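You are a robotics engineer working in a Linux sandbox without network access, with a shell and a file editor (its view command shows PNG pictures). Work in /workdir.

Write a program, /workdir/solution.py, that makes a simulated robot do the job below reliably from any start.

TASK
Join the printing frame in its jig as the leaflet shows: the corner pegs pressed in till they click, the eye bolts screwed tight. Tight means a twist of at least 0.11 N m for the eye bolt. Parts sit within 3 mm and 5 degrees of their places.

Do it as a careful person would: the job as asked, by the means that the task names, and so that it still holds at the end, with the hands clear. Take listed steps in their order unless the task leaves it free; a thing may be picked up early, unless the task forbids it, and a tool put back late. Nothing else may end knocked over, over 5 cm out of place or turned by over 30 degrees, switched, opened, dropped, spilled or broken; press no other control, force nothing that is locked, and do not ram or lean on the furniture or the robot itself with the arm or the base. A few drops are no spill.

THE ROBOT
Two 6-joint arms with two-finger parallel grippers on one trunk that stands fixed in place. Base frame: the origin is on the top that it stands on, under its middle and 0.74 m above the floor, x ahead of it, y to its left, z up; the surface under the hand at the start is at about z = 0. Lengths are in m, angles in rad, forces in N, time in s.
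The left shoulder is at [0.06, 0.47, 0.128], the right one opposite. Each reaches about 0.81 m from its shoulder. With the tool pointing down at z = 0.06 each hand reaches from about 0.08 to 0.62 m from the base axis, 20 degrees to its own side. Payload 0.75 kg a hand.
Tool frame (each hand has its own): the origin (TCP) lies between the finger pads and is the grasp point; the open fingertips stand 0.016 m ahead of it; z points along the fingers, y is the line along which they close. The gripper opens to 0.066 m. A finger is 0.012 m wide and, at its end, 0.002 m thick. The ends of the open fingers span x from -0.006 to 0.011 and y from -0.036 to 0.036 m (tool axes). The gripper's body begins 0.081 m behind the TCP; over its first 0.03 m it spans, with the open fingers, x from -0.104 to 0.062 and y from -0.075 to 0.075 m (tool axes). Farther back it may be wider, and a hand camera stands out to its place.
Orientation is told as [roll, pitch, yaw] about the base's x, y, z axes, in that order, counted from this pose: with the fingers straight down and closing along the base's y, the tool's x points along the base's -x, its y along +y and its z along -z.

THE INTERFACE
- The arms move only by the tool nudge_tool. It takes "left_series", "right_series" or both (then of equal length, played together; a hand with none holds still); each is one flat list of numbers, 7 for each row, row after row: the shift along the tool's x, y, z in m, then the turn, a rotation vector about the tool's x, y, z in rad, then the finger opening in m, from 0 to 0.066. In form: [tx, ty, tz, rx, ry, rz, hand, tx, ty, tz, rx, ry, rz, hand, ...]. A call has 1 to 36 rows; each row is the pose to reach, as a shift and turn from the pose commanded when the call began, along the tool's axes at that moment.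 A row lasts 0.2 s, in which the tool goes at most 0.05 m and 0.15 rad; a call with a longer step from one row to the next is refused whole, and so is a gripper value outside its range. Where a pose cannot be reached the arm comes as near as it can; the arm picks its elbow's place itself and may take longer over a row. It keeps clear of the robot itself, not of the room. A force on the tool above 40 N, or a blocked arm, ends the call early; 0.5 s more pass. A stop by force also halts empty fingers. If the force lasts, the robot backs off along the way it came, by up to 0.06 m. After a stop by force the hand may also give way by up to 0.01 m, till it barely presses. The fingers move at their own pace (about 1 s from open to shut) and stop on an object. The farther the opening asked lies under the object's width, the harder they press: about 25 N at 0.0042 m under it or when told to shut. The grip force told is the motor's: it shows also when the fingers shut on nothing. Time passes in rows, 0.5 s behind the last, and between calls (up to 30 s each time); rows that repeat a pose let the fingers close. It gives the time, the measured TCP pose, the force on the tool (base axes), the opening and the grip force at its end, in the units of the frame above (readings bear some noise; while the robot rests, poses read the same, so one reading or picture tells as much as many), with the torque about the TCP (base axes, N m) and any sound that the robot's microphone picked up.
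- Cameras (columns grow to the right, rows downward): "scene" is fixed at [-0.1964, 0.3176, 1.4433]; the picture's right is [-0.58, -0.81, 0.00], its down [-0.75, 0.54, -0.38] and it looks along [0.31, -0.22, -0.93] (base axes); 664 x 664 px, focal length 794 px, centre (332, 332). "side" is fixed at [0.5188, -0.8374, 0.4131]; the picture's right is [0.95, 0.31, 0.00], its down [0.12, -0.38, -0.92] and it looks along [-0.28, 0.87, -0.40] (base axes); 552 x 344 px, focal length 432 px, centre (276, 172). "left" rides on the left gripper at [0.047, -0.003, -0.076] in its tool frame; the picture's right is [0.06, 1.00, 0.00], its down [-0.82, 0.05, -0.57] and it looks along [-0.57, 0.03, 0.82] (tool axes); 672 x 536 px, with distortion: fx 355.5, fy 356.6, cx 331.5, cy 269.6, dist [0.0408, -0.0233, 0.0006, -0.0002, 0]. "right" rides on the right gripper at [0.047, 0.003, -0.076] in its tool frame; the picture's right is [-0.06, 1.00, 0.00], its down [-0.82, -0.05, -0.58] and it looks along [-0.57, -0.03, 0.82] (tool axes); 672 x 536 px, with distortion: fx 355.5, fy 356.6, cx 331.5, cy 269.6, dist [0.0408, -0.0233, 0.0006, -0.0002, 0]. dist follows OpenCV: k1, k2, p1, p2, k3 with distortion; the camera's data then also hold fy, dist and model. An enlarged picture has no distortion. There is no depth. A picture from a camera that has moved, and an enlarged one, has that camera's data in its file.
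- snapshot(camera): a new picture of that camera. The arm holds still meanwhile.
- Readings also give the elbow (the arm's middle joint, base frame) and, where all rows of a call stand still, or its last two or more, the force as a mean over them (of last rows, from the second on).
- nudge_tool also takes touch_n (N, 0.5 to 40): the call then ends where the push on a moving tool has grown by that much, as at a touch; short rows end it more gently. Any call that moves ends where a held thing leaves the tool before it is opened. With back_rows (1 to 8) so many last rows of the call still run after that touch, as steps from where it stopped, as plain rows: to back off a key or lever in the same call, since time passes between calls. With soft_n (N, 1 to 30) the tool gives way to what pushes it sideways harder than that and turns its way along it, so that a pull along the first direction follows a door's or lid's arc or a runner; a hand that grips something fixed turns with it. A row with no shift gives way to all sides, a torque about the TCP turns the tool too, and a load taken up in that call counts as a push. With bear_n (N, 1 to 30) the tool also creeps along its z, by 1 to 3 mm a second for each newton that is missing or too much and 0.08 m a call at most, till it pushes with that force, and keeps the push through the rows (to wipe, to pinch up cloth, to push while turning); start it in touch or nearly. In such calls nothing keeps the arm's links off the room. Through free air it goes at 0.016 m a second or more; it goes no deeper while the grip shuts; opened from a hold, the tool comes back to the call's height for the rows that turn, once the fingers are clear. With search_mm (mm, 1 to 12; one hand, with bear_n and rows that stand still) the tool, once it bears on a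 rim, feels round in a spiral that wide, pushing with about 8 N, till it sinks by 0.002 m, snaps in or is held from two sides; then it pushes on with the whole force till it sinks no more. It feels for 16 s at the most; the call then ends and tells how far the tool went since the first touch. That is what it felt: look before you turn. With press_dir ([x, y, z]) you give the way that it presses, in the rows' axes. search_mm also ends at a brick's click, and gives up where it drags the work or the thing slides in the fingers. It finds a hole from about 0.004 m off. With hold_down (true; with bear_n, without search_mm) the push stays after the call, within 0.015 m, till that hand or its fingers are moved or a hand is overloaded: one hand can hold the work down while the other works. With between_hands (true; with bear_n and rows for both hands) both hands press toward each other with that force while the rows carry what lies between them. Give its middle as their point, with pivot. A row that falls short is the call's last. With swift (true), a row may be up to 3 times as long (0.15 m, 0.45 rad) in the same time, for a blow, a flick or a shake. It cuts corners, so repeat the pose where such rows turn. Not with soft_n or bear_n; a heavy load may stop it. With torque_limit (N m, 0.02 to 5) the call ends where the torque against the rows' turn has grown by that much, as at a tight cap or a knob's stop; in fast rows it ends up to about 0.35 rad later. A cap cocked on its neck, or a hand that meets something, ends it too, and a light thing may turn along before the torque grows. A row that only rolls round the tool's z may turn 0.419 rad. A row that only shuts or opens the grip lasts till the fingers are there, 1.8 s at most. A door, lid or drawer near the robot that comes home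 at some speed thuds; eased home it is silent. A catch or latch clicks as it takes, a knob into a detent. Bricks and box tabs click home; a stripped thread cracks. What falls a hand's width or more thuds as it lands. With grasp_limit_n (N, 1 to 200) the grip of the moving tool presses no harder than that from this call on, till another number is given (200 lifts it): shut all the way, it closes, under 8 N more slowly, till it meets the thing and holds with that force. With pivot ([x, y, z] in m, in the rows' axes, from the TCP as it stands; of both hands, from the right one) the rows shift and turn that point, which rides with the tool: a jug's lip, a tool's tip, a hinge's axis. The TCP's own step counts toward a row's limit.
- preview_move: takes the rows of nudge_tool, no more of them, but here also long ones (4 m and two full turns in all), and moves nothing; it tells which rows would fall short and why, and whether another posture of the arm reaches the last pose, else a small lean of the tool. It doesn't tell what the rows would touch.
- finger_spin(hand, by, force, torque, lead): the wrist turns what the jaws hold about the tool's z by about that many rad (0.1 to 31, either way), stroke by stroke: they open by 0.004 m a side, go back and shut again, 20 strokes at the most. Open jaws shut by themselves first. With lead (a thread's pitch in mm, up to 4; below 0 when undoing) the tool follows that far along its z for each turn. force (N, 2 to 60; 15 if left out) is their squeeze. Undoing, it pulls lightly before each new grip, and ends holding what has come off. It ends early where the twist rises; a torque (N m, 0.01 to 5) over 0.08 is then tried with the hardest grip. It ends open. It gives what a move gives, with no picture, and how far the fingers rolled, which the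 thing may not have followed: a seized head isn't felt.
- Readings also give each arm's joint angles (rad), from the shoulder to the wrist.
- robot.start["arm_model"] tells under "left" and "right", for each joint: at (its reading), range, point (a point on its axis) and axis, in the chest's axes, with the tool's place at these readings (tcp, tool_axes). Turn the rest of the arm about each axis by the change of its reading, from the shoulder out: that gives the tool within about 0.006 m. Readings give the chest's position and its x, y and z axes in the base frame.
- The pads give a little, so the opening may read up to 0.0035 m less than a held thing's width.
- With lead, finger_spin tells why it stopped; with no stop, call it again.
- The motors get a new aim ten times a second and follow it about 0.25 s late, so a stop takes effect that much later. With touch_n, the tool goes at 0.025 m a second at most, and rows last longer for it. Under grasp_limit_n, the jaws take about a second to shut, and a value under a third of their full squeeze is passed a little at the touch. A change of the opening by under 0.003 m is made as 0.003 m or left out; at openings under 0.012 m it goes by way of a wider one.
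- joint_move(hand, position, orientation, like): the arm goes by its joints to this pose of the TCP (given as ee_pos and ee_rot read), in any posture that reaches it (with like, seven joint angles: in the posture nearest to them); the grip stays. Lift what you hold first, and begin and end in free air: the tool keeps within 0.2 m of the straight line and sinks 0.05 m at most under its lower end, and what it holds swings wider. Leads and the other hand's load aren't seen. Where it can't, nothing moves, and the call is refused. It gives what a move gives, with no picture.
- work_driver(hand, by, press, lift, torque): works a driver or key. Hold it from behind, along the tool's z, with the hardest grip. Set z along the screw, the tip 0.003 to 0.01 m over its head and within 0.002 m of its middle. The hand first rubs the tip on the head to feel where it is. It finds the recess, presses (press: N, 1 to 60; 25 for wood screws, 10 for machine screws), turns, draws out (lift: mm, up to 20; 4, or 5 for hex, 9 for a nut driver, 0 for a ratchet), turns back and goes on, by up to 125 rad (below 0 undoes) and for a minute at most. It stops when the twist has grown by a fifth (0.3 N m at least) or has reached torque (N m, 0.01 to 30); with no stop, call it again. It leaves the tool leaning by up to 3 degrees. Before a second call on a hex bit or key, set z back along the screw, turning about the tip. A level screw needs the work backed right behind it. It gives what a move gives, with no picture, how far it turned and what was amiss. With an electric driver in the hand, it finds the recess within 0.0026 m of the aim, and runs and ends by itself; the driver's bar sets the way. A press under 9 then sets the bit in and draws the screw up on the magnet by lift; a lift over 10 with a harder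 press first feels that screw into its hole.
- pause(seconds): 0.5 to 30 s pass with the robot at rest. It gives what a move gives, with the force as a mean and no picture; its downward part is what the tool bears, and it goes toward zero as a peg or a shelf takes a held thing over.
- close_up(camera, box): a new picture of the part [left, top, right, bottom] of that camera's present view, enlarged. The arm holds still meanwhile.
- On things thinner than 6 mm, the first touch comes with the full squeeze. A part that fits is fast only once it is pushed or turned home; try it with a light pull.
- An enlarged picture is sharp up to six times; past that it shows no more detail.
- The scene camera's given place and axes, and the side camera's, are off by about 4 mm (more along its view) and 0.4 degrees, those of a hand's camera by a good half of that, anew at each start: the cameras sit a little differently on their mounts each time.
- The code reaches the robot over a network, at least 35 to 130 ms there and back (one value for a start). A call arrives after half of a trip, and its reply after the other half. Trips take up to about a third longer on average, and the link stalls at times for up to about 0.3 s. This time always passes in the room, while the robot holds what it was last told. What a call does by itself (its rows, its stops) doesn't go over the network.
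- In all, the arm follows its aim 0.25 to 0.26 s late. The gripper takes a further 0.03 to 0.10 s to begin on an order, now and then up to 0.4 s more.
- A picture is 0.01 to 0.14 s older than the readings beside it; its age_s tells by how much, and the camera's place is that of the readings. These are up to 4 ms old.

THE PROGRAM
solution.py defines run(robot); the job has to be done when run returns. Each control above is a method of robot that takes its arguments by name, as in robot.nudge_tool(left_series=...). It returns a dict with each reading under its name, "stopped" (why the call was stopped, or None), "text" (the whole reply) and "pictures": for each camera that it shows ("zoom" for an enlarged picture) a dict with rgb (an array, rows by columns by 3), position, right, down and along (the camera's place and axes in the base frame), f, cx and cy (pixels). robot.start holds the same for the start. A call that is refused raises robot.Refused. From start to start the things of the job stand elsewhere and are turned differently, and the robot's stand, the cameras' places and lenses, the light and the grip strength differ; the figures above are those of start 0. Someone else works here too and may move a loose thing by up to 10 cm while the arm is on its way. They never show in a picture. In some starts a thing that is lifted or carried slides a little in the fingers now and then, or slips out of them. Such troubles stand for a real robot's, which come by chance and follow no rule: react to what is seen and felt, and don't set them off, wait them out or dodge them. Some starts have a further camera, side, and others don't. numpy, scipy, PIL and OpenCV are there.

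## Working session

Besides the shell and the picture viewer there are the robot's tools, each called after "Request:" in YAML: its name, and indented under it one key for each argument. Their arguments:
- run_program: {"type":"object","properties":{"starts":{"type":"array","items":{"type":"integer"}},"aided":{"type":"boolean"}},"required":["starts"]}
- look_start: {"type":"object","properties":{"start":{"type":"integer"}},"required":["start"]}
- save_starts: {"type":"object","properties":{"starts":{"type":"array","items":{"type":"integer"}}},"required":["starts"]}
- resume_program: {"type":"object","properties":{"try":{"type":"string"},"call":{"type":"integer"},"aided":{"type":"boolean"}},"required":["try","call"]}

Start 0 reads:
clock: 0.0
left_ee_pos: [0.3237, 0.1403, 0.218]
left_ee_rot: [0.014, 0.009, -0.006]
left_force: [-1.1, 0.0, -0.7]
left_wrist_torque: [-0.01, -0.02, 0.01]
left_width: 0.0659
left_gripper_force: 0.1
left_joint angles: [0.897, 0.227, 0.0, 1.309, 0.0, 1.623, 0.892]
left_elbow: [0.1382, 0.372, 0.4069]
right_ee_pos: [0.3381, -0.0996, 0.217]
right_ee_rot: [-0.014, 0.011, 0.007]
right_force: [-0.4, 0.4, -0.6]
right_wrist_torque: [0.03, -0.02, -0.02]
right_width: 0.0659
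right_gripper_force: 0.1
right_joint angles: [0.927, 0.387, 0.0, 1.072, 0.0, 1.7, 0.918]
right_elbow: [0.1611, -0.3351, 0.3829]
chest position: [-0.0001, 0.0001, 0.1281]
chest axes: [[1.0, -0.0002, 0.0], [0.0002, 1.0, 0.0], [0.0, 0.0, 1.0]]
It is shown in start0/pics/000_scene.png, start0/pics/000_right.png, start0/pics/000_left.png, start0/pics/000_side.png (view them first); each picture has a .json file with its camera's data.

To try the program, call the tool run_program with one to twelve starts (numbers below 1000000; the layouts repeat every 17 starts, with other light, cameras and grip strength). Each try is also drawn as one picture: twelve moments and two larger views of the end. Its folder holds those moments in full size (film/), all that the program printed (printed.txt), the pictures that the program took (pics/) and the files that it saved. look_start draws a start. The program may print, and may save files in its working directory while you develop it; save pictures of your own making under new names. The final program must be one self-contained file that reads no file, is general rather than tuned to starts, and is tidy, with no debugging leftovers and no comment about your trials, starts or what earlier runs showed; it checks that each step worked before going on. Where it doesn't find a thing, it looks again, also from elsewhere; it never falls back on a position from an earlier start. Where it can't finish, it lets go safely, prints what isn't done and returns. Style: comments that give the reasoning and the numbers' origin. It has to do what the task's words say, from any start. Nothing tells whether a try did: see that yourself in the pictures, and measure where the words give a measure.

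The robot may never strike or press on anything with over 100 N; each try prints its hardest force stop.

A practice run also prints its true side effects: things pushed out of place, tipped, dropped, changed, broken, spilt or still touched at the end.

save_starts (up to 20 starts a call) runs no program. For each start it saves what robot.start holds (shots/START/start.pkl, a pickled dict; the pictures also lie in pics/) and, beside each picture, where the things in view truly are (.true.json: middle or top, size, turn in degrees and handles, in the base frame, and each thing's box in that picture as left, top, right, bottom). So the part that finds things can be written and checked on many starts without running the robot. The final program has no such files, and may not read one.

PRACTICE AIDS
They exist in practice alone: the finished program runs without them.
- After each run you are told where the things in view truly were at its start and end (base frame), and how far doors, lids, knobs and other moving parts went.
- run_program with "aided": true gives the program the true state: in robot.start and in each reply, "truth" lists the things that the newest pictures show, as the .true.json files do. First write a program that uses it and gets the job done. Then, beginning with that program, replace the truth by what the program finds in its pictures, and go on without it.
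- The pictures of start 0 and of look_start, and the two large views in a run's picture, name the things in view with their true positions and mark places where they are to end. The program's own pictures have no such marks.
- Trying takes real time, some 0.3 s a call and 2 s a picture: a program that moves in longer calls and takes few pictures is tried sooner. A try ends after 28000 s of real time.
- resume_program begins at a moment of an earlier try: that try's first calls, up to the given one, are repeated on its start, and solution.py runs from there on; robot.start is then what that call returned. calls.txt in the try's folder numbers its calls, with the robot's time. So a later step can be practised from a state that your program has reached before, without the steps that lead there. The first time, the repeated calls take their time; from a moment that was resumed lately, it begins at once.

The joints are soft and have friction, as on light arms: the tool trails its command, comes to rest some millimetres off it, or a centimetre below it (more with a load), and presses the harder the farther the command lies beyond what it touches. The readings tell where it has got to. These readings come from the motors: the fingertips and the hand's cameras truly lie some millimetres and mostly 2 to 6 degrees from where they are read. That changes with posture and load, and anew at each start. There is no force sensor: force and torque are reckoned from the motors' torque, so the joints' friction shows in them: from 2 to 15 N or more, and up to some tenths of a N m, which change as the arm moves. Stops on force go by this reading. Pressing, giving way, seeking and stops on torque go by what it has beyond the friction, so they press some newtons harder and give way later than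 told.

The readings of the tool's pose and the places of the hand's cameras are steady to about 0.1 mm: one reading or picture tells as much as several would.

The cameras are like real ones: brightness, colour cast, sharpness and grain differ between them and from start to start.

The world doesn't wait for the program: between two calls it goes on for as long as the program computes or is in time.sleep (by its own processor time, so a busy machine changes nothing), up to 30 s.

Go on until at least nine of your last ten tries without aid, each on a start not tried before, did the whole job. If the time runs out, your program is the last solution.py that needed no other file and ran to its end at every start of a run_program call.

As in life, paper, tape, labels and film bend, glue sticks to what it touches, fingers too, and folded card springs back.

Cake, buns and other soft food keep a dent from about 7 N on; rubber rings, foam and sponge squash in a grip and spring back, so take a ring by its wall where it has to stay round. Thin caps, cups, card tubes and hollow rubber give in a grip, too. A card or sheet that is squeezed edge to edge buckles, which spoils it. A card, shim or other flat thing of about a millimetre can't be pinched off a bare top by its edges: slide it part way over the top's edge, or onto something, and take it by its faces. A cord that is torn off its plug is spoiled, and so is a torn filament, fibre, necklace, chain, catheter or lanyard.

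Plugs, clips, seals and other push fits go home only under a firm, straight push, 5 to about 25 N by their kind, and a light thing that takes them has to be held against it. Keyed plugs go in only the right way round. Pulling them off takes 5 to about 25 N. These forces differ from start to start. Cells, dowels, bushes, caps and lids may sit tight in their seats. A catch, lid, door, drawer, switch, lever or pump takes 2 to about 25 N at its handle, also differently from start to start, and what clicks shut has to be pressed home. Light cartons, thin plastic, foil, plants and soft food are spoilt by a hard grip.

```bash
cd /workdir; ls -laR . | head -50; cat start0/pics/*.json; nproc; python3 -c "import cv2, scipy, numpy; print(cv2.__version__, scipy.__version__, numpy.__version__)"
```

```text
.:
total 16
drwxr-xr-x  4 agent agent 4096 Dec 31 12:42 .
drwxr-xr-x 22 root  root  4096 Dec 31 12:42 ..
drwxr-xr-x  2 agent agent 4096 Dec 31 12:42 pics
drwxr-xr-x  3 agent agent 4096 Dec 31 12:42 start0

./pics:
total 8
drwxr-xr-x 2 agent agent 4096 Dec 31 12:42 .
drwxr-xr-x 4 agent agent 4096 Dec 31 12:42 ..

./start0:
total 12
drwxr-xr-x 3 agent agent 4096 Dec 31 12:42 .
drwxr-xr-x 4 agent agent 4096 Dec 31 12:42 ..
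drwxr-xr-x 2 agent agent 4096 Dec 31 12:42 pics

./start0/pics:
total 2108
drwxr-xr-x 2 agent agent   4096 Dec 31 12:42 .
drwxr-xr-x 3 agent agent   4096 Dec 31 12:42 ..
-rw-r--r-- 1 agent agent    276 Jan  1  1970 000_left.json
-rw-r--r-- 1 agent agent 528633 Jan  1  1970 000_left.png
-rw-r--r-- 1 agent agent    279 Jan  1  1970 000_right.json
-rw-r--r-- 1 agent agent 521441 Jan  1  1970 000_right.png
-rw-r--r-- 1 agent agent    199 Jan  1  1970 000_scene.json
-rw-r--r-- 1 agent agent 768240 Jan  1  1970 000_scene.png
-rw-r--r-- 1 agent agent    198 Jan  1  1970 000_side.json
-rw-r--r-- 1 agent agent 307095 Jan  1  1970 000_side.png
{"position": [0.2773, 0.1363, 0.2943], "right": [-0.0541, 0.9984, 0.0144], "down": [0.8215, 0.0364, 0.569], "along": [0.5676, 0.0426, -0.8222], "f": 355.5, "cx": 331.5, "cy": 269.6, "fy": 356.6, "dist": [0.0408, -0.0233, 0.0006, -0.0002, 0], "model": "radial", "age_s": 0.048}{"position": [0.2917, -0.0968, 0.2928], "right": [0.0531, 0.9985, -0.0132], "down": [0.8217, -0.0362, 0.5687], "along": [0.5674, -0.041, -0.8224], "f": 355.5, "cx": 331.5, "cy": 269.6, "fy": 356.6, "dist": [0.0408, -0.0233, 0.0006, -0.0002, 0], "model": "radial", "age_s": 0.049}{"position": [-0.1964, 0.3176, 1.4433], "right": [-0.5845, -0.8114, 0.0], "down": [-0.7506, 0.5407, -0.3798], "along": [0.3082, -0.222, -0.9251], "f": 794.1, "cx": 332.0, "cy": 332.0, "age_s": 0.045}{"position": [0.5188, -0.8374, 0.4131], "right": [0.9521, 0.3056, 0.0], "down": [0.1208, -0.3763, -0.9186], "along": [-0.2808, 0.8746, -0.3952], "f": 431.6, "cx": 276.0, "cy": 172.0, "age_s": 0.046}2
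4.12.0 1.16.1 2.3.5
```

View /workdir/start0/pics/000_scene.png

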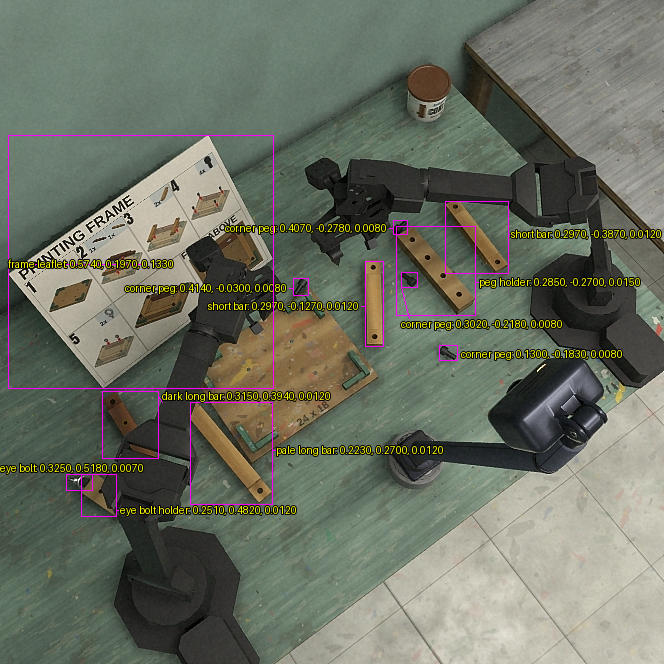

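View /workdir/start0/pics/000_right.png

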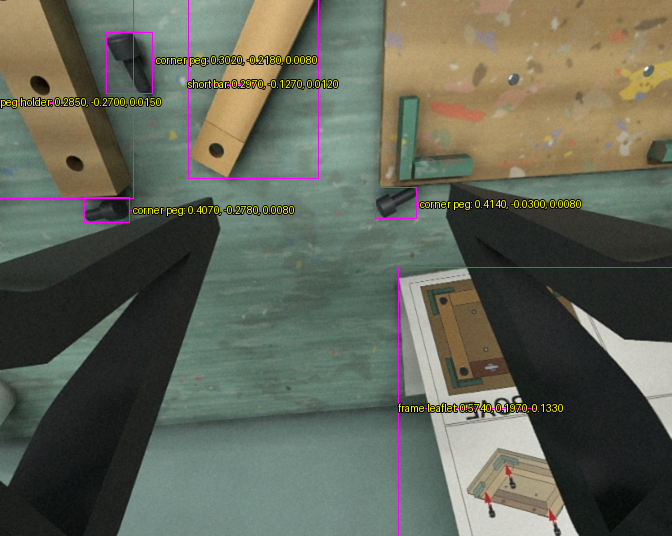

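View /workdir/start0/pics/000_left.png

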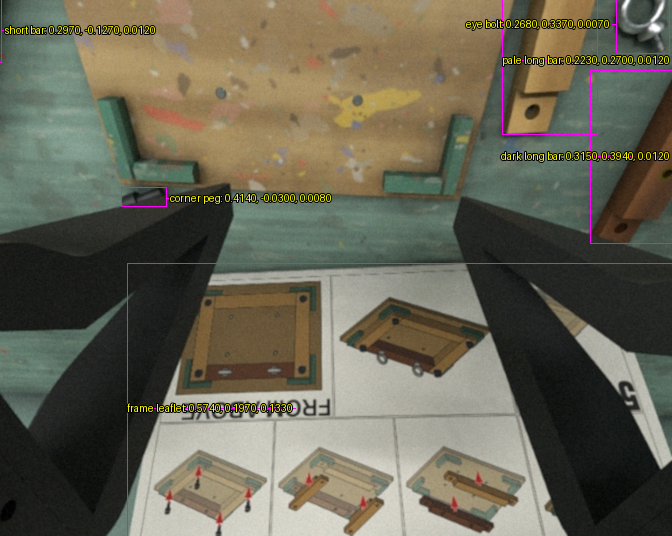

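View /workdir/start0/pics/000_side.png

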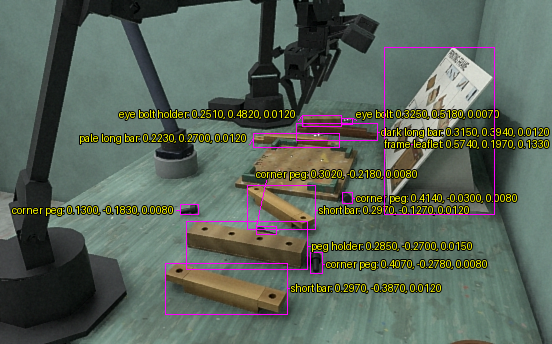

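Request:
save_starts:
  starts: [0,1,2,3,4,5,6,7,8,9,10,11,12,13,14,15,16]

```text
shots/0: start.pkl, pics/000_scene.true.json, pics/000_right.true.json, pics/000_left.true.json, pics/000_side.true.json
shots/1: start.pkl, pics/000_scene.true.json, pics/000_right.true.json, pics/000_left.true.json, pics/000_side.true.json
shots/2: start.pkl, pics/000_scene.true.json, pics/000_right.true.json, pics/000_left.true.json, pics/000_side.true.json
shots/3: start.pkl, pics/000_scene.true.json, pics/000_right.true.json, pics/000_left.true.json, pics/000_side.true.json
shots/4: start.pkl, pics/000_scene.true.json, pics/000_right.true.json, pics/000_left.true.json, pics/000_side.true.json
shots/5: start.pkl, pics/000_scene.true.json, pics/000_right.true.json, pics/000_left.true.json, pics/000_side.true.json
shots/6: start.pkl, pics/000_scene.true.json, pics/000_right.true.json, pics/000_left.true.json, pics/000_side.true.json
shots/7: start.pkl, pics/000_scene.true.json, pics/000_right.true.json, pics/000_left.true.json, pics/000_side.true.json
shots/8: start.pkl, pics/000_scene.true.json, pics/000_right.true.json, pics/000_left.true.json, pics/000_side.true.json
shots/9: start.pkl, pics/000_scene.true.json, pics/000_right.true.json, pics/000_left.true.json, pics/000_side.true.json
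shots/10: start.pkl, pics/000_scene.true.json, pics/000_right.true.json, pics/000_left.true.json, pics/000_side.true.json
shots/11: start.pkl, pics/000_scene.true.json, pics/000_right.true.json, pics/000_left.true.json, pics/000_side.true.json
shots/12: start.pkl, pics/000_scene.true.json, pics/000_right.true.json, pics/000_left.true.json, pics/000_side.true.json
shots/13: start.pkl, pics/000_scene.true.json, pics/000_right.true.json, pics/000_left.true.json, pics/000_side.true.json
shots/14: start.pkl, pics/000_scene.true.json, pics/000_right.true.json, pics/000_left.true.json, pics/000_side.true.json
shots/15: start.pkl, pics/000_scene.true.json, pics/000_right.true.json, pics/000_left.true.json, pics/000_side.true.json
shots/16: start.pkl, pics/000_scene.true.json, pics/000_right.true.json, pics/000_left.true.json, pics/000_side.true.json
```

```bash
cd /workdir; ls -R shots/0; cat shots/0/pics/000_scene.true.json; python3 -c "
import pickle
d=pickle.load(open('shots/0/start.pkl','rb'))
for k,v in d.items():
    if k=='pictures':
        for c,p in v.items():
            print(c,{a:(b if a!='rgb' else b.shape) for a,b in p.items()})
    else: print(k,':',v)
"
```

```text
shots/0:
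pics
start.pkl

shots/0/pics:
000_left.json
000_left.png
000_left.true.json
000_right.json
000_right.png
000_right.true.json
000_scene.json
000_scene.png
000_scene.true.json
000_side.json
000_side.png
000_side.true.json
{"time_s": 0.0, "things": [{"name": "pale long bar", "centre": [0.223, 0.27, 0.012], "size": [0.24, 0.03, 0.024], "yaw": 6.0, "tilt": 0, "foot_top_z": [0.0, 0.024], "box": [190, 402, 272, 504]}, {"name": "dark long bar", "centre": [0.315, 0.394, 0.012], "size": [0.24, 0.03, 0.024], "yaw": 0.0, "tilt": 0, "foot_top_z": [0.0, 0.024], "box": [102, 391, 158, 458]}, {"name": "short bar", "centre": [0.297, -0.387, 0.012], "size": [0.03, 0.18, 0.024], "yaw": -95.0, "tilt": 0, "foot_top_z": [0.0, 0.024], "box": [445, 201, 508, 273]}, {"name": "short bar", "centre": [0.297, -0.127, 0.012], "size": [0.03, 0.18, 0.024], "yaw": 55.0, "tilt": 0, "foot_top_z": [0.0, 0.024], "box": [365, 261, 383, 346]}, {"name": "corner peg", "centre": [0.407, -0.278, 0.008], "size": [0.018, 0.018, 0.034], "yaw": -36.0, "tilt": 79, "foot_top_z": [-0.005, 0.021], "box": [393, 220, 407, 234]}, {"name": "corner peg", "centre": [0.414, -0.03, 0.008], "size": [0.018, 0.018, 0.034], "yaw": 23.0, "tilt": 79, "foot_top_z": [-0.005, 0.021], "box": [293, 278, 308, 295]}, {"name": "corner peg", "centre": [0.13, -0.183, 0.008], "size": [0.018, 0.018, 0.034], "yaw": -117.0, "tilt": 79, "foot_top_z": [-0.005, 0.021], "box": [439, 345, 457, 360]}, {"name": "corner peg", "centre": [0.302, -0.218, 0.008], "size": [0.018, 0.018, 0.034], "yaw": 6.0, "tilt": 79, "foot_top_z": [-0.004, 0.02], "box": [401, 272, 417, 287]}, {"name": "eye bolt", "centre": [0.325, 0.518, 0.007], "size": [0.032, 0.016, 0.048], "yaw": -46.0, "tilt": 100, "foot_top_z": [-0.006, 0.02], "box": [66, 474, 92, 490]}, {"name": "eye bolt",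 "centre": [0.268, 0.337, 0.007], "size": [0.032, 0.016, 0.048], "yaw": -46.0, "tilt": 100, "foot_top_z": [-0.005, 0.019]}, {"name": "peg holder", "centre": [0.285, -0.27, 0.015], "size": [0.04, 0.2, 0.03], "yaw": -90.0, "tilt": 0, "foot_top_z": [0.0, 0.03], "box": [396, 226, 475, 315]}, {"name": "frame leaflet", "centre": [0.574, 0.197, 0.133], "size": [0.42, 0.193, 0.265], "yaw": -84.0, "tilt": 0, "foot_top_z": [0.0, 0.265], "box": [8, 135, 273, 388]}, {"name": "eye bolt holder", "centre": [0.251, 0.482, 0.012], "size": [0.04, 0.12, 0.024], "yaw": -68.0, "tilt": 0, "foot_top_z": [0.0, 0.024], "box": [81, 474, 116, 516]}]}stopped : None
text : clock: 0.0
left_ee_pos: [0.3237, 0.1403, 0.218]
left_ee_rot: [0.014, 0.009, -0.006]
left_force: [-1.1, 0.0, -0.7]
left_wrist_torque: [-0.01, -0.02, 0.01]
left_width: 0.0659
left_gripper_force: 0.1
left_joint angles: [0.897, 0.227, 0.0, 1.309, 0.0, 1.623, 0.892]
left_elbow: [0.1382, 0.372, 0.4069]
right_ee_pos: [0.3381, -0.0996, 0.217]
right_ee_rot: [-0.014, 0.011, 0.007]
right_force: [-0.4, 0.4, -0.6]
right_wrist_torque: [0.03, -0.02, -0.02]
right_width: 0.0659
right_gripper_force: 0.1
right_joint angles: [0.927, 0.387, 0.0, 1.072, 0.0, 1.7, 0.918]
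right_elbow: [0.1611, -0.3351, 0.3829]
chest position: [-0.0001, 0.0001, 0.1281]
chest axes: [[1.0, -0.0002, 0.0], [0.0002, 1.0, 0.0], [0.0, 0.0, 1.0]]
clock : 0.0
left_ee_pos : [0.3237, 0.1403, 0.218]
left_ee_rot : [0.014, 0.009, -0.006]
left_force : [-1.1, 0.0, -0.7]
left_wrist_torque : [-0.01, -0.02, 0.01]
left_width : 0.0659
left_gripper_force : 0.1
left_joint angles : [0.897, 0.227, 0.0, 1.309, 0.0, 1.623, 0.892]
left_elbow : [0.1382, 0.372, 0.4069]
right_ee_pos : [0.3381, -0.0996, 0.217]
right_ee_rot : [-0.014, 0.011, 0.007]
right_force : [-0.4, 0.4, -0.6]
right_wrist_torque : [0.03, -0.02, -0.02]
right_width : 0.0659
right_gripper_force : 0.1
right_joint angles : [0.927, 0.387, 0.0, 1.072, 0.0, 1.7, 0.918]
right_elbow : [0.1611, -0.3351, 0.3829]
chest position : [-0.0001, 0.0001, 0.1281]
chest axes : [[1.0, -0.0002, 0.0], [0.0002, 1.0, 0.0], [0.0, 0.0, 1.0]]
scene {'position': array([-0.1964,  0.3176,  1.4433]), 'right': array([-0.5845, -0.8114,  0.    ]), 'down': array([-0.7506,  0.5407, -0.3798]), 'along': array([ 0.3082, -0.222 , -0.9251]), 'f': 794.1, 'cx': 332.0, 'cy': 332.0, 'age_s': 0.045, 'rgb': (664, 664, 3)}
right {'position': array([ 0.2917, -0.0968,  0.2928]), 'right': array([ 0.0531,  0.9985, -0.0132]), 'down': array([ 0.8217, -0.0362,  0.5687]), 'along': array([ 0.5674, -0.041 , -0.8224]), 'f': 355.5, 'cx': 331.5, 'cy': 269.6, 'fy': 356.6, 'dist': array([ 0.0408, -0.0233,  0.0006, -0.0002,  0.    ]), 'model': 'radial', 'age_s': 0.049, 'rgb': (536, 672, 3)}
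left {'position': array([0.2773, 0.1363, 0.2943]), 'right': array([-0.0541,  0.9984,  0.0144]), 'down': array([0.8215, 0.0364, 0.569 ]), 'along': array([ 0.5676,  0.0426, -0.8222]), 'f': 355.5, 'cx': 331.5, 'cy': 269.6, 'fy': 356.6, 'dist': array([ 0.0408, -0.0233,  0.0006, -0.0002,  0.    ]), 'model': 'radial', 'age_s': 0.048, 'rgb': (536, 672, 3)}
side {'position': array([ 0.5188, -0.8374,  0.4131]), 'right': array([0.9521, 0.3056, 0.    ]), 'down': array([ 0.1208, -0.3763, -0.9186]), 'along': array([-0.2808,  0.8746, -0.3952]), 'f': 431.6, 'cx': 276.0, 'cy': 172.0, 'age_s': 0.046, 'rgb': (344, 552, 3)}
arm_model : {'left': {'at': [0.89658, 0.22689, 0.0, 1.30812, -0.0007, 1.62298, 0.89134], 'range': [[-3.05433, 3.05433], [-1.81514, 1.22173], [0.0, 0.0], [0.03491, 3.10669], [-3.05433, 3.05433], [-1.8326, 2.19911], [-3.05433, 3.05433]], 'point': [[0.06, 0.47, -0.048], [0.06, 0.47, 0.0], [0.06, 0.47, 0.0], [0.1384, 0.3719, 0.2789], [0.2631, 0.2158, 0.2861], [0.3255, 0.1377, 0.2896], [0.3245, 0.1391, 0.1849]], 'axis': [[0.0, 0.0, -1.0], [0.7812, 0.6243, 0.0], [0.0, 0.0, 0.0], [0.7812, 0.6243, 0.0], [-0.6239, 0.7807, -0.0357], [0.7812, 0.6243, 0.0007], [0.0098, -0.0133, 0.9999]], 'slides': [False, False, False, False, False, False, False], 'tcp': [0.3237, 0.1404, 0.0899], 'tool_axes': [[-1.0, 0.0044, 0.009], [0.0046, 0.9999, 0.0133], [-0.009, 0.0133, -0.9999]]}, 'right': {'at': [0.92677, 0.38676, 0.0, 1.0725, 0.00035, 1.69908, 0.91839], 'range': [[-3.05433, 3.05433], [-1.81514, 1.22173], [0.0, 0.0], [0.03491, 3.10669], [-3.05433, 3.05433], [-1.8326, 2.19911], [-3.05433, 3.05433]], 'point': [[0.06, -0.47, -0.048], [0.06, -0.47, 0.0], [0.06, -0.47, 0.0], [0.1611, -0.3354, 0.2554], [0.2804, -0.1765, 0.2777], [0.3401, -0.097, 0.2888], [0.339, -0.0984, 0.1841]], 'axis': [[0.0, 0.0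, 1.0], [-0.7997, 0.6005, 0.0], [0.0, 0.0, 0.0], [-0.7997, 0.6005, 0.0], [0.5967, 0.7947, 0.1113], [-0.7997, 0.6004, 0.0003], [-0.0103, -0.0133, -0.9999]], 'slides': [False, False, False, False, False, False, False], 'tcp': [0.3381, -0.0997, 0.0891], 'tool_axes': [[-0.9999, -0.0075, 0.0097], [-0.0076, 0.9999, -0.0132], [-0.0096, -0.0133, -0.9999]]}}
```

```bash
cd /workdir; python3 -c "
import json,glob,pickle
import numpy as np
from PIL import Image
for s in range(17):
    seen={}
    for f in sorted(glob.glob(f'shots/{s}/pics/*.true.json')):
        for t in json.load(open(f))['things']:
            seen[(t['name'],tuple(t.get('centre',t.get('top',[]))))]=t
    d=pickle.load(open(f'shots/{s}/start.pkl','rb'))
    print('==',s,list(d['pictures']),[p['rgb'].shape for p in d['pictures'].values()],d['pictures']['scene']['position'],d['pictures']['scene']['f'],d['pictures']['left']['f'], d['chest position'], d['arm_model']['left']['point'][0],d['left_ee_pos'],d['right_ee_pos'])
    for k,t in sorted(seen.items()):
        print('  ',t['name'],t.get('centre'),t['size'],t['yaw'],t['tilt'],{a:b for a,b in t.items() if a not in ('name','centre','size','yaw','tilt','box','foot_top_z')})
ims=[Image.open(f'shots/{s}/pics/000_scene.png').resize((664,664)) for s in range(17)]
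for k in range(3):
    W=Image.new('RGB',(664*3,664*2))
    for i,im in enumerate(ims[k*6:k*6+6]): W.paste(im,((i%3)*664,(i//3)*664))
    W.save(f'/tmp/m{k}.png')
"
```

```text
== 0 ['scene', 'right', 'left', 'side'] [(664, 664, 3), (536, 672, 3), (536, 672, 3), (344, 552, 3)] [-0.1964  0.3176  1.4433] 794.1 355.5 [-0.0001, 0.0001, 0.1281] [0.06, 0.47, -0.048] [0.3237, 0.1403, 0.218] [0.3381, -0.0996, 0.217]
   corner peg [0.13, -0.183, 0.008] [0.018, 0.018, 0.034] -117.0 79 {}
   corner peg [0.302, -0.218, 0.008] [0.018, 0.018, 0.034] 6.0 79 {}
   corner peg [0.407, -0.278, 0.008] [0.018, 0.018, 0.034] -36.0 79 {}
   corner peg [0.414, -0.03, 0.008] [0.018, 0.018, 0.034] 23.0 79 {}
   dark long bar [0.315, 0.394, 0.012] [0.24, 0.03, 0.024] 0.0 0 {}
   eye bolt [0.268, 0.337, 0.007] [0.032, 0.016, 0.048] -46.0 100 {}
   eye bolt [0.325, 0.518, 0.007] [0.032, 0.016, 0.048] -46.0 100 {}
   eye bolt holder [0.251, 0.482, 0.012] [0.04, 0.12, 0.024] -68.0 0 {}
   frame leaflet [0.574, 0.197, 0.133] [0.42, 0.193, 0.265] -84.0 0 {}
   pale long bar [0.223, 0.27, 0.012] [0.24, 0.03, 0.024] 6.0 0 {}
   peg holder [0.285, -0.27, 0.015] [0.04, 0.2, 0.03] -90.0 0 {}
   short bar [0.297, -0.387, 0.012] [0.03, 0.18, 0.024] -95.0 0 {}
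   short bar [0.297, -0.127, 0.012] [0.03, 0.18, 0.024] 55.0 0 {}
== 1 ['scene', 'right', 'left', 'side'] [(664, 664, 3), (536, 672, 3), (536, 672, 3), (344, 552, 3)] [0.12   0.1317 1.1658] 734.8 355.5 [0.0, -0.0, 0.1281] [0.06, 0.47, -0.048] [0.3487, 0.051, 0.216] [0.4017, -0.2849, 0.2184]
   corner peg [0.196, -0.148, 0.008] [0.018, 0.018, 0.034] 42.0 79 {}
   corner peg [0.213, -0.109, 0.014] [0.018, 0.018, 0.034] -178.0 113 {}
   corner peg [0.229, -0.16, 0.008] [0.018, 0.018, 0.034] -108.0 79 {}
   corner peg [0.474, -0.381, 0.008] [0.018, 0.018, 0.034] -36.0 79 {}
   dark long bar [0.272, 0.298, 0.012] [0.24, 0.03, 0.024] 6.0 0 {}
   eye bolt [0.286, 0.446, 0.007] [0.032, 0.016, 0.048] 160.0 100 {}
   eye bolt [0.291, -0.072, 0.019] [0.032, 0.016, 0.048] 26.0 100 {}
   eye bolt holder [0.335, 0.37, 0.012] [0.04, 0.12, 0.024] -90.0 0 {}
   frame leaflet [0.581, -0.008, 0.133] [0.42, 0.193, 0.265] -89.0 0 {}
   lid [0.67, -0.61, 0.081] [0.096, 0.096, 0.01] -80.0 0 {}
   pale long bar [0.227, 0.207, 0.012] [0.24, 0.03, 0.024] 179.0 0 {}
   peg holder [0.335, -0.37, 0.015] [0.04, 0.2, 0.03] -90.0 0 {}
   short bar [0.278, -0.273, 0.012] [0.03, 0.18, 0.024] -99.0 0 {}
   short bar [0.365, -0.206, 0.012] [0.03, 0.18, 0.024] -92.0 0 {}
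== 2 ['scene', 'right', 'left', 'side'] [(664, 664, 3), (536, 672, 3), (536, 672, 3), (344, 552, 3)] [ 0.3673 -0.441   1.3675] 884.2 355.5 [0.0, 0.0, 0.1281] [0.06, 0.47, -0.048] [0.2877, 0.0147, 0.2166] [0.347, -0.2325, 0.2562]
   corner peg [0.281, -0.463, 0.008] [0.018, 0.018, 0.034] 77.0 79 {}
   corner peg [0.325, -0.471, 0.008] [0.018, 0.018, 0.034] 143.0 79 {}
   corner peg [0.328, -0.288, 0.008] [0.018, 0.018, 0.034] -31.0 79 {}
   corner peg [0.455, -0.375, 0.008] [0.018, 0.018, 0.034] -99.0 79 {}
   dark long bar [0.305, 0.246, 0.012] [0.24, 0.03, 0.024] -2.0 0 {}
   eye bolt [0.317, 0.097, 0.015] [0.032, 0.016, 0.048] 153.0 123 {}
   eye bolt [0.393, 0.196, 0.007] [0.032, 0.016, 0.048] -83.0 100 {}
   eye bolt holder [0.285, 0.32, 0.012] [0.04, 0.12, 0.024] -90.0 0 {}
   frame leaflet [0.583, -0.116, 0.133] [0.42, 0.193, 0.265] -87.0 0 {}
   pale long bar [0.234, 0.162, 0.012] [0.24, 0.03, 0.024] 176.0 0 {}
   peg holder [0.285, -0.42, 0.015] [0.04, 0.2, 0.03] -90.0 0 {}
   short bar [0.03, -0.316, 0.012] [0.03, 0.18, 0.024] 77.0 0 {}
   short bar [0.143, -0.201, 0.012] [0.03, 0.18, 0.024] -114.0 0 {}
== 3 ['scene', 'right', 'left', 'side'] [(664, 664, 3), (536, 672, 3), (536, 672, 3), (344, 552, 3)] [ 0.0252 -0.2452  1.1   ] 616.5 355.5 [-0.0001, 0.0001, 0.1282] [0.06, 0.47, -0.048] [0.3515, 0.0304, 0.2192] [0.286, -0.208, 0.2779]
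   corner peg [0.299, -0.182, 0.008] [0.018, 0.018, 0.034] -80.0 79 {}
   corner peg [0.333, -0.433, 0.008] [0.018, 0.018, 0.034] -125.0 79 {}
   corner peg [0.381, -0.179, 0.008] [0.018, 0.018, 0.034] -150.0 79 {}
   corner peg [0.427, -0.464, 0.008] [0.018, 0.018, 0.034] -17.0 79 {}
   dark long bar [0.335, 0.292, 0.012] [0.24, 0.03, 0.024] 11.0 0 {}
   eye bolt [0.279, 0.158, 0.009] [0.032, 0.016, 0.048] 54.0 82 {}
   eye bolt [0.349, -0.026, 0.019] [0.032, 0.016, 0.048] -2.0 100 {}
   eye bolt holder [0.335, 0.37, 0.012] [0.04, 0.12, 0.024] -90.0 0 {}
   frame leaflet [0.589, 0.02, 0.133] [0.42, 0.193, 0.265] -91.0 0 {}
   pale long bar [0.318, 0.215, 0.012] [0.24, 0.03, 0.024] -1.0 0 {}
   peg holder [0.335, -0.37, 0.015] [0.04, 0.2, 0.03] -90.0 0 {}
   short bar [0.101, -0.287, 0.012] [0.03, 0.18, 0.024] 79.0 0 {}
   short bar [0.47, -0.274, 0.012] [0.03, 0.18, 0.024] 81.0 0 {}
== 4 ['scene', 'right', 'left', 'side'] [(664, 664, 3), (536, 672, 3), (536, 672, 3), (344, 552, 3)] [ 0.3763 -0.0281  1.5525] 787.8 355.5 [0.0, 0.0001, 0.1279] [0.06, 0.47, -0.048] [0.3959, 0.4707, 0.2451] [0.3563, -0.3528, 0.2497]
   corner peg [0.218, -0.477, 0.008] [0.018, 0.018, 0.034] 169.0 79 {}
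   corner peg [0.27, -0.571, 0.008] [0.018, 0.018, 0.034] -106.0 79 {}
   corner peg [0.311, -0.323, 0.008] [0.018, 0.018, 0.034] -45.0 79 {}
   corner peg [0.392, -0.327, 0.008] [0.018, 0.018, 0.034] 67.0 79 {}
   dark long bar [0.52, 0.189, 0.012] [0.24, 0.03, 0.024] -6.0 0 {}
   eye bolt [0.428, 0.061, 0.011] [0.032, 0.016, 0.048] 0.0 73 {}
   eye bolt [0.433, 0.277, 0.007] [0.032, 0.016, 0.048] -131.0 100 {}
   eye bolt holder [0.335, 0.27, 0.012] [0.04, 0.12, 0.024] -90.0 0 {}
   frame leaflet [0.611, -0.183, 0.133] [0.42, 0.193, 0.265] -90.0 0 {}
   pale long bar [0.187, 0.095, 0.012] [0.24, 0.03, 0.024] -172.0 0 {}
   peg holder [0.331, -0.504, 0.015] [0.04, 0.2, 0.03] -92.0 0 {}
   short bar [0.173, -0.294, 0.012] [0.03, 0.18, 0.024] -142.0 0 {}
   short bar [0.449, -0.357, 0.012] [0.03, 0.18, 0.024] 1.0 0 {}
== 5 ['scene', 'right', 'left', 'side'] [(664, 664, 3), (536, 672, 3), (536, 672, 3), (344, 552, 3)] [0.0046 0.4222 1.3634] 912.2 355.5 [0.0, 0.0001, 0.128] [0.06, 0.47, -0.048] [0.3406, 0.2421, 0.2186] [0.3488, -0.0551, 0.2407]
   corner peg [0.128, -0.197, 0.008] [0.018, 0.018, 0.034] 12.0 79 {}
   corner peg [0.204, 0.054, 0.008] [0.018, 0.018, 0.034] -77.0 79 {}
   corner peg [0.352, -0.133, 0.008] [0.018, 0.018, 0.034] 67.0 79 {}
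   corner peg [0.376, -0.337, 0.008] [0.018, 0.018, 0.034] 33.0 79 {}
   dark long bar [0.371, 0.389, 0.012] [0.24, 0.03, 0.024] -11.0 0 {}
   eye bolt [0.209, 0.174, 0.009] [0.032, 0.016, 0.048] 172.0 85 {}
   eye bolt [0.397, 0.053, 0.019] [0.032, 0.016, 0.048] 118.0 100 {}
   eye bolt holder [0.335, 0.47, 0.012] [0.04, 0.12, 0.024] -90.0 0 {}
   frame leaflet [0.634, 0.058, 0.133] [0.42, 0.193, 0.265] -95.0 0 {}
   pale long bar [0.362, 0.29, 0.012] [0.24, 0.03, 0.024] -2.0 0 {}
   peg holder [0.217, -0.219, 0.015] [0.04, 0.2, 0.03] -82.0 0 {}
   short bar [0.158, -0.332, 0.012] [0.03, 0.18, 0.024] -103.0 0 {}
   short bar [0.474, 0.036, 0.012] [0.03, 0.18, 0.024] -176.0 0 {}
== 6 ['scene', 'right', 'left', 'side'] [(664, 664, 3), (536, 672, 3), (536, 672, 3), (344, 552, 3)] [0.022  0.0269 1.0965] 563.4 355.5 [0.0001, 0.0001, 0.1278] [0.06, 0.47, -0.048] [0.3433, 0.0805, 0.2409] [0.3639, -0.2035, 0.2182]
   corner peg [0.187, -0.267, 0.008] [0.018, 0.018, 0.034] 12.0 79 {}
   corner peg [0.289, -0.43, 0.008] [0.018, 0.018, 0.034] -157.0 79 {}
   corner peg [0.321, -0.171, 0.008] [0.018, 0.018, 0.034] 123.0 79 {}
   corner peg [0.406, -0.165, 0.008] [0.018, 0.018, 0.034] -20.0 79 {}
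   dark long bar [0.262, 0.278, 0.012] [0.24, 0.03, 0.024] -2.0 0 {}
   eye bolt [0.359, 0.427, 0.007] [0.032, 0.016, 0.048] 46.0 100 {}
   eye bolt [0.446, 0.389, 0.007] [0.032, 0.016, 0.048] -99.0 100 {}
   eye bolt holder [0.335, 0.37, 0.012] [0.04, 0.12, 0.024] -90.0 0 {}
   frame leaflet [0.576, 0.114, 0.133] [0.42, 0.193, 0.265] -90.0 0 {}
   pale long bar [0.303, 0.221, 0.012] [0.24, 0.03, 0.024] -1.0 0 {}
   peg holder [0.335, -0.37, 0.015] [0.04, 0.2, 0.03] -90.0 0 {}
   short bar [0.178, -0.192, 0.012] [0.03, 0.18, 0.024] -101.0 0 {}
   short bar [0.467, -0.266, 0.012] [0.03, 0.18, 0.024] -119.0 0 {}
== 7 ['scene', 'right', 'left', 'side'] [(664, 664, 3), (536, 672, 3), (536, 672, 3), (344, 552, 3)] [ 0.1132 -0.3079  1.1318] 726.2 355.5 [-0.0001, 0.0001, 0.1281] [0.06, 0.47, -0.048] [0.3487, 0.0508, 0.2165] [0.2936, -0.1965, 0.2798]
   corner peg [0.355, -0.452, 0.008] [0.018, 0.018, 0.034] 134.0 79 {}
   corner peg [0.396, -0.324, 0.008] [0.018, 0.018, 0.034] -56.0 79 {}
   corner peg [0.444, -0.312, 0.008] [0.018, 0.018, 0.034] -167.0 79 {}
   corner peg [0.481, -0.197, 0.008] [0.018, 0.018, 0.034] -38.0 79 {}
   dark long bar [0.226, 0.29, 0.012] [0.24, 0.03, 0.024] 170.0 0 {}
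   eye bolt [0.411, 0.03, 0.019] [0.032, 0.016, 0.048] 16.0 100 {}
   eye bolt [0.44, 0.434, 0.007] [0.032, 0.016, 0.048] -57.0 100 {}
   eye bolt holder [0.335, 0.37, 0.012] [0.04, 0.12, 0.024] -90.0 0 {}
   frame leaflet [0.585, 0.102, 0.133] [0.42, 0.193, 0.265] -84.0 0 {}
   pale long bar [0.225, 0.202, 0.012] [0.24, 0.03, 0.024] 171.0 0 {}
   peg holder [0.335, -0.37, 0.015] [0.04, 0.2, 0.03] -90.0 0 {}
   short bar [0.134, -0.146, 0.012] [0.03, 0.18, 0.024] 82.0 0 {}
   short bar [0.232, -0.254, 0.012] [0.03, 0.18, 0.024] -65.0 0 {}
== 8 ['scene', 'right', 'left', 'side'] [(664, 664, 3), (536, 672, 3), (536, 672, 3), (344, 552, 3)] [-0.109   0.217   1.1112] 657.6 355.5 [-0.0, 0.0001, 0.1281] [0.06, 0.47, -0.048] [0.3474, 0.0624, 0.2168] [0.2823, -0.2133, 0.2895]
   corner peg [0.203, -0.346, 0.008] [0.018, 0.018, 0.034] 95.0 79 {}
   corner peg [0.406, -0.381, 0.008] [0.018, 0.018, 0.034] 40.0 79 {}
   corner peg [0.422, -0.466, 0.008] [0.018, 0.018, 0.034] -100.0 79 {}
   corner peg [0.496, -0.138, 0.008] [0.018, 0.018, 0.034] 36.0 79 {}
   dark long bar [0.364, 0.291, 0.012] [0.24, 0.03, 0.024] -1.0 0 {}
   eye bolt [0.334, 0.1, 0.019] [0.032, 0.016, 0.048] 86.0 100 {}
   eye bolt [0.4, 0.444, 0.007] [0.032, 0.016, 0.048] 32.0 100 {}
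   eye bolt holder [0.335, 0.37, 0.012] [0.04, 0.12, 0.024] -90.0 0 {}
   frame leaflet [0.634, 0.058, 0.133] [0.42, 0.193, 0.265] -93.0 0 {}
   pale long bar [0.319, 0.221, 0.012] [0.24, 0.03, 0.024] 4.0 0 {}
   peg holder [0.39, -0.346, 0.015] [0.04, 0.2, 0.03] -89.0 0 {}
   short bar [0.127, -0.168, 0.012] [0.03, 0.18, 0.024] -127.0 0 {}
   short bar [0.439, -0.258, 0.012] [0.03, 0.18, 0.024] -110.0 0 {}
== 9 ['scene', 'right', 'left', 'side'] [(664, 664, 3), (536, 672, 3), (536, 672, 3), (344, 552, 3)] [-0.0819 -0.0887  1.1158] 669.7 355.5 [0.0001, 0.0, 0.1282] [0.06, 0.47, -0.048] [0.3418, 0.0836, 0.2176] [0.3575, -0.3105, 0.241]
   corner peg [0.118, -0.206, 0.008] [0.018, 0.018, 0.034] -72.0 79 {}
   corner peg [0.159, -0.35, 0.008] [0.018, 0.018, 0.034] -136.0 79 {}
   corner peg [0.359, -0.28, 0.008] [0.018, 0.018, 0.034] 0.0 79 {}
   corner peg [0.392, -0.504, 0.008] [0.018, 0.018, 0.034] -31.0 79 {}
   dark long bar [0.307, 0.26, 0.012] [0.24, 0.03, 0.024] 0.0 0 {}
   eye bolt [0.173, 0.364, 0.007] [0.032, 0.016, 0.048] -78.0 100 {}
   eye bolt [0.423, 0.048, 0.007] [0.032, 0.016, 0.048] -52.0 100 {}
   eye bolt holder [0.285, 0.32, 0.012] [0.04, 0.12, 0.024] -90.0 0 {}
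   frame leaflet [0.576, 0.049, 0.133] [0.42, 0.193, 0.265] -94.0 0 {}
   pale long bar [0.118, 0.153, 0.012] [0.24, 0.03, 0.024] -6.0 0 {}
   peg holder [0.285, -0.42, 0.015] [0.04, 0.2, 0.03] -90.0 0 {}
   short bar [0.221, -0.297, 0.012] [0.03, 0.18, 0.024] 169.0 0 {}
   short bar [0.508, -0.348, 0.012] [0.03, 0.18, 0.024] 36.0 0 {}
== 10 ['scene', 'right', 'left', 'side'] [(664, 664, 3), (536, 672, 3), (536, 672, 3), (344, 552, 3)] [ 0.2697 -0.2309  1.184 ] 601.6 355.5 [0.0001, 0.0001, 0.1281] [0.06, 0.47, -0.048] [0.3326, 0.1152, 0.2175] [0.3627, -0.2059, 0.2184]
   corner peg [0.25, -0.442, 0.008] [0.018, 0.018, 0.034] 152.0 79 {}
   corner peg [0.292, -0.191, 0.008] [0.018, 0.018, 0.034] -63.0 79 {}
   corner peg [0.36, -0.17, 0.008] [0.018, 0.018, 0.034] -135.0 79 {}
   corner peg [0.443, -0.259, 0.008] [0.018, 0.018, 0.034] -105.0 79 {}
   dark long bar [0.157, 0.293, 0.012] [0.24, 0.03, 0.024] -3.0 0 {}
   eye bolt [0.191, 0.161, 0.007] [0.032, 0.016, 0.048] 96.0 100 {}
   eye bolt [0.413, 0.161, 0.007] [0.032, 0.016, 0.048] 97.0 100 {}
   eye bolt holder [0.285, 0.37, 0.012] [0.04, 0.12, 0.024] -90.0 0 {}
   frame leaflet [0.581, 0.035, 0.133] [0.42, 0.193, 0.265] -96.0 0 {}
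   pale long bar [0.293, 0.232, 0.012] [0.24, 0.03, 0.024] -2.0 0 {}
   peg holder [0.285, -0.37, 0.015] [0.04, 0.2, 0.03] -90.0 0 {}
   short bar [0.081, -0.258, 0.012] [0.03, 0.18, 0.024] -165.0 0 {}
   short bar [0.52, -0.398, 0.012] [0.03, 0.18, 0.024] 170.0 0 {}
== 11 ['scene', 'right', 'left', 'side'] [(664, 664, 3), (536, 672, 3), (536, 672, 3), (344, 552, 3)] [ 0.0202 -0.1541  1.0697] 721.8 355.5 [-0.0, -0.0001, 0.1279] [0.06, 0.47, -0.048] [0.3185, 0.1518, 0.2488] [0.3372, -0.1035, 0.2174]
   corner peg [0.261, -0.101, 0.008] [0.018, 0.018, 0.034] 98.0 79 {}
   corner peg [0.467, -0.227, 0.008] [0.018, 0.018, 0.034] 12.0 79 {}
   corner peg [0.474, 0.033, 0.008] [0.018, 0.018, 0.034] 49.0 79 {}
   corner peg [0.485, -0.292, 0.008] [0.018, 0.018, 0.034] -42.0 79 {}
   dark long bar [0.305, 0.375, 0.012] [0.24, 0.03, 0.024] 0.0 0 {}
   eye bolt [0.24, 0.441, 0.007] [0.032, 0.016, 0.048] -134.0 100 {}
   eye bolt [0.325, 0.081, 0.019] [0.032, 0.016, 0.048] 27.0 100 {}
   eye bolt holder [0.335, 0.47, 0.012] [0.04, 0.12, 0.024] -90.0 0 {}
   frame leaflet [0.634, 0.077, 0.133] [0.42, 0.193, 0.265] -95.0 0 {}
   pale long bar [0.376, 0.294, 0.012] [0.24, 0.03, 0.024] -6.0 0 {}
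   peg holder [0.335, -0.27, 0.015] [0.04, 0.2, 0.03] -90.0 0 {}
   short bar [0.149, 0.016, 0.012] [0.03, 0.18, 0.024] 173.0 0 {}
   short bar [0.166, -0.276, 0.012] [0.03, 0.18, 0.024] 11.0 0 {}
== 12 ['scene', 'right', 'left', 'side'] [(664, 664, 3), (536, 672, 3), (536, 672, 3), (344, 552, 3)] [-0.0263  0.2848  1.1142] 648.7 355.5 [-0.0, 0.0, 0.128] [0.06, 0.47, -0.048] [0.3317, 0.1204, 0.2639] [0.2952, -0.1942, 0.2773]
   corner peg [0.132, -0.239, 0.008] [0.018, 0.018, 0.034] 160.0 79 {}
   corner peg [0.201, -0.274, 0.008] [0.018, 0.018, 0.034] -161.0 79 {}
   corner peg [0.373, -0.36, 0.008] [0.018, 0.018, 0.034] 134.0 79 {}
   corner peg [0.439, -0.035, 0.008] [0.018, 0.018, 0.034] 81.0 79 {}
   dark long bar [0.282, 0.366, 0.012] [0.24, 0.03, 0.024] -1.0 0 {}
   eye bolt [0.232, 0.148, 0.019] [0.032, 0.016, 0.048] 128.0 100 {}
   eye bolt [0.337, 0.509, 0.007] [0.032, 0.016, 0.048] -167.0 100 {}
   eye bolt holder [0.273, 0.464, 0.012] [0.04, 0.12, 0.024] -76.0 0 {}
   frame leaflet [0.581, 0.029, 0.133] [0.42, 0.193, 0.265] -91.0 0 {}
   pale long bar [0.328, 0.285, 0.012] [0.24, 0.03, 0.024] 167.0 0 {}
   peg holder [0.285, -0.32, 0.015] [0.04, 0.2, 0.03] -90.0 0 {}
   short bar [0.345, -0.133, 0.012] [0.03, 0.18, 0.024] -92.0 0 {}
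   short bar [0.356, -0.232, 0.012] [0.03, 0.18, 0.024] 82.0 0 {}
== 13 ['scene', 'right', 'left', 'side'] [(664, 664, 3), (536, 672, 3), (536, 672, 3), (344, 552, 3)] [ 0.0031 -0.1193  1.0817] 569.9 355.5 [0.0, -0.0001, 0.1281] [0.06, 0.47, -0.048] [0.3433, 0.0788, 0.2174] [0.2832, -0.2115, 0.2954]
   corner peg [0.156, -0.327, 0.008] [0.018, 0.018, 0.034] -94.0 79 {}
   corner peg [0.227, -0.243, 0.008] [0.018, 0.018, 0.034] -31.0 79 {}
   corner peg [0.271, -0.267, 0.008] [0.018, 0.018, 0.034] 18.0 79 {}
   corner peg [0.279, -0.196, 0.008] [0.018, 0.018, 0.034] -91.0 79 {}
   dark long bar [0.328, 0.33, 0.012] [0.24, 0.03, 0.024] -6.0 0 {}
   eye bolt [0.229, 0.152, 0.019] [0.032, 0.016, 0.048] -111.0 100 {}
   eye bolt [0.38, 0.211, 0.007] [0.032, 0.016, 0.048] -75.0 100 {}
   eye bolt holder [0.285, 0.42, 0.012] [0.04, 0.12, 0.024] -90.0 0 {}
   frame leaflet [0.559, 0.04, 0.133] [0.42, 0.193, 0.265] -92.0 0 {}
   pale long bar [0.184, 0.238, 0.012] [0.24, 0.03, 0.024] -2.0 0 {}
   peg holder [0.285, -0.32, 0.015] [0.04, 0.2, 0.03] -90.0 0 {}
   short bar [0.385, -0.416, 0.012] [0.03, 0.18, 0.024] 97.0 0 {}
   short bar [0.484, -0.225, 0.012] [0.03, 0.18, 0.024] -92.0 0 {}
== 14 ['scene', 'right', 'left', 'side'] [(664, 664, 3), (536, 672, 3), (536, 672, 3), (344, 552, 3)] [0.1963 0.2115 1.2261] 557.2 355.5 [0.0001, 0.0, 0.128] [0.06, 0.47, -0.048] [0.2907, 0.2009, 0.2719] [0.3459, -0.0706, 0.2165]
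   corner peg [0.172, -0.303, 0.008] [0.018, 0.018, 0.034] 110.0 79 {}
   corner peg [0.214, 0.045, 0.015] [0.018, 0.018, 0.034] -168.0 115 {}
   corner peg [0.222, -0.066, 0.008] [0.018, 0.018, 0.034] -37.0 79 {}
   corner peg [0.503, -0.109, 0.008] [0.018, 0.018, 0.034] -56.0 79 {}
   dark long bar [0.469, 0.374, 0.012] [0.24, 0.03, 0.024] -168.0 0 {}
   eye bolt [0.373, 0.568, 0.007] [0.032, 0.016, 0.048] -95.0 100 {}
   eye bolt [0.46, 0.476, 0.007] [0.032, 0.016, 0.048] 145.0 100 {}
   eye bolt holder [0.335, 0.47, 0.012] [0.04, 0.12, 0.024] -90.0 0 {}
   frame leaflet [0.631, 0.063, 0.133] [0.42, 0.193, 0.265] -91.0 0 {}
   pale long bar [0.185, 0.301, 0.012] [0.24, 0.03, 0.024] -165.0 0 {}
   peg holder [0.335, -0.27, 0.015] [0.04, 0.2, 0.03] -90.0 0 {}
   short bar [0.25, -0.183, 0.012] [0.03, 0.18, 0.024] 80.0 0 {}
   short bar [0.525, -0.324, 0.012] [0.03, 0.18, 0.024] 5.0 0 {}
== 15 ['scene', 'right', 'left', 'side'] [(664, 664, 3), (536, 672, 3), (536, 672, 3), (344, 552, 3)] [-0.1346  0.1617  1.4831] 816.3 355.5 [-0.0001, -0.0, 0.1281] [0.06, 0.47, -0.048] [0.3153, 0.2743, 0.2933] [0.2884, -0.0064, 0.2167]
   corner peg [0.12, -0.059, 0.008] [0.018, 0.018, 0.034] 107.0 79 {}
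   corner peg [0.156, -0.127, 0.008] [0.018, 0.018, 0.034] 87.0 79 {}
   corner peg [0.29, -0.248, 0.008] [0.018, 0.018, 0.034] -59.0 79 {}
   corner peg [0.329, -0.317, 0.008] [0.018, 0.018, 0.034] -103.0 79 {}
   dark long bar [0.256, 0.625, 0.012] [0.24, 0.03, 0.024] -14.0 0 {}
   eye bolt [0.114, 0.33, 0.007] [0.032, 0.016, 0.048] -118.0 100 {}
   eye bolt [0.389, 0.1, 0.019] [0.032, 0.016, 0.048] -35.0 100 {}
   eye bolt holder [0.285, 0.52, 0.012] [0.04, 0.12, 0.024] -90.0 0 {}
   frame leaflet [0.593, 0.068, 0.133] [0.42, 0.193, 0.265] -88.0 0 {}
   pale long bar [0.526, 0.427, 0.012] [0.24, 0.03, 0.024] -121.0 0 {}
   peg holder [0.252, -0.212, 0.015] [0.04, 0.2, 0.03] -78.0 0 {}
   short bar [0.168, -0.327, 0.012] [0.03, 0.18, 0.024] -106.0 0 {}
   short bar [0.376, -0.063, 0.012] [0.03, 0.18, 0.024] -34.0 0 {}
== 16 ['scene', 'right', 'left', 'side'] [(664, 664, 3), (536, 672, 3), (536, 672, 3), (344, 552, 3)] [-0.1953  0.0988  1.43  ] 880.7 355.5 [0.0001, 0.0002, 0.1279] [0.06, 0.47, -0.048] [0.3838, 0.3156, 0.2186] [0.289, -0.006, 0.2168]
   corner peg [0.241, -0.275, 0.008] [0.018, 0.018, 0.034] -114.0 79 {}
   corner peg [0.362, -0.303, 0.008] [0.018, 0.018, 0.034] 88.0 79 {}
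   corner peg [0.421, -0.204, 0.008] [0.018, 0.018, 0.034] 85.0 79 {}
   corner peg [0.435, 0.032, 0.008] [0.018, 0.018, 0.034] 153.0 79 {}
   dark long bar [0.465, 0.434, 0.012] [0.24, 0.03, 0.024] 175.0 0 {}
   eye bolt [0.348, 0.195, 0.019] [0.032, 0.016, 0.048] 149.0 100 {}
   eye bolt [0.387, 0.566, 0.007] [0.032, 0.016, 0.048] 39.0 100 {}
   eye bolt holder [0.285, 0.52, 0.012] [0.04, 0.12, 0.024] -90.0 0 {}
   frame leaflet [0.601, 0.168, 0.133] [0.42, 0.193, 0.265] -90.0 0 {}
   pale long bar [0.309, 0.363, 0.012] [0.24, 0.03, 0.024] 0.0 0 {}
   peg holder [0.285, -0.22, 0.015] [0.04, 0.2, 0.03] -90.0 0 {}
   short bar [0.123, -0.297, 0.012] [0.03, 0.18, 0.024] 95.0 0 {}
   short bar [0.262, -0.097, 0.012] [0.03, 0.18, 0.024] -90.0 0 {}
```

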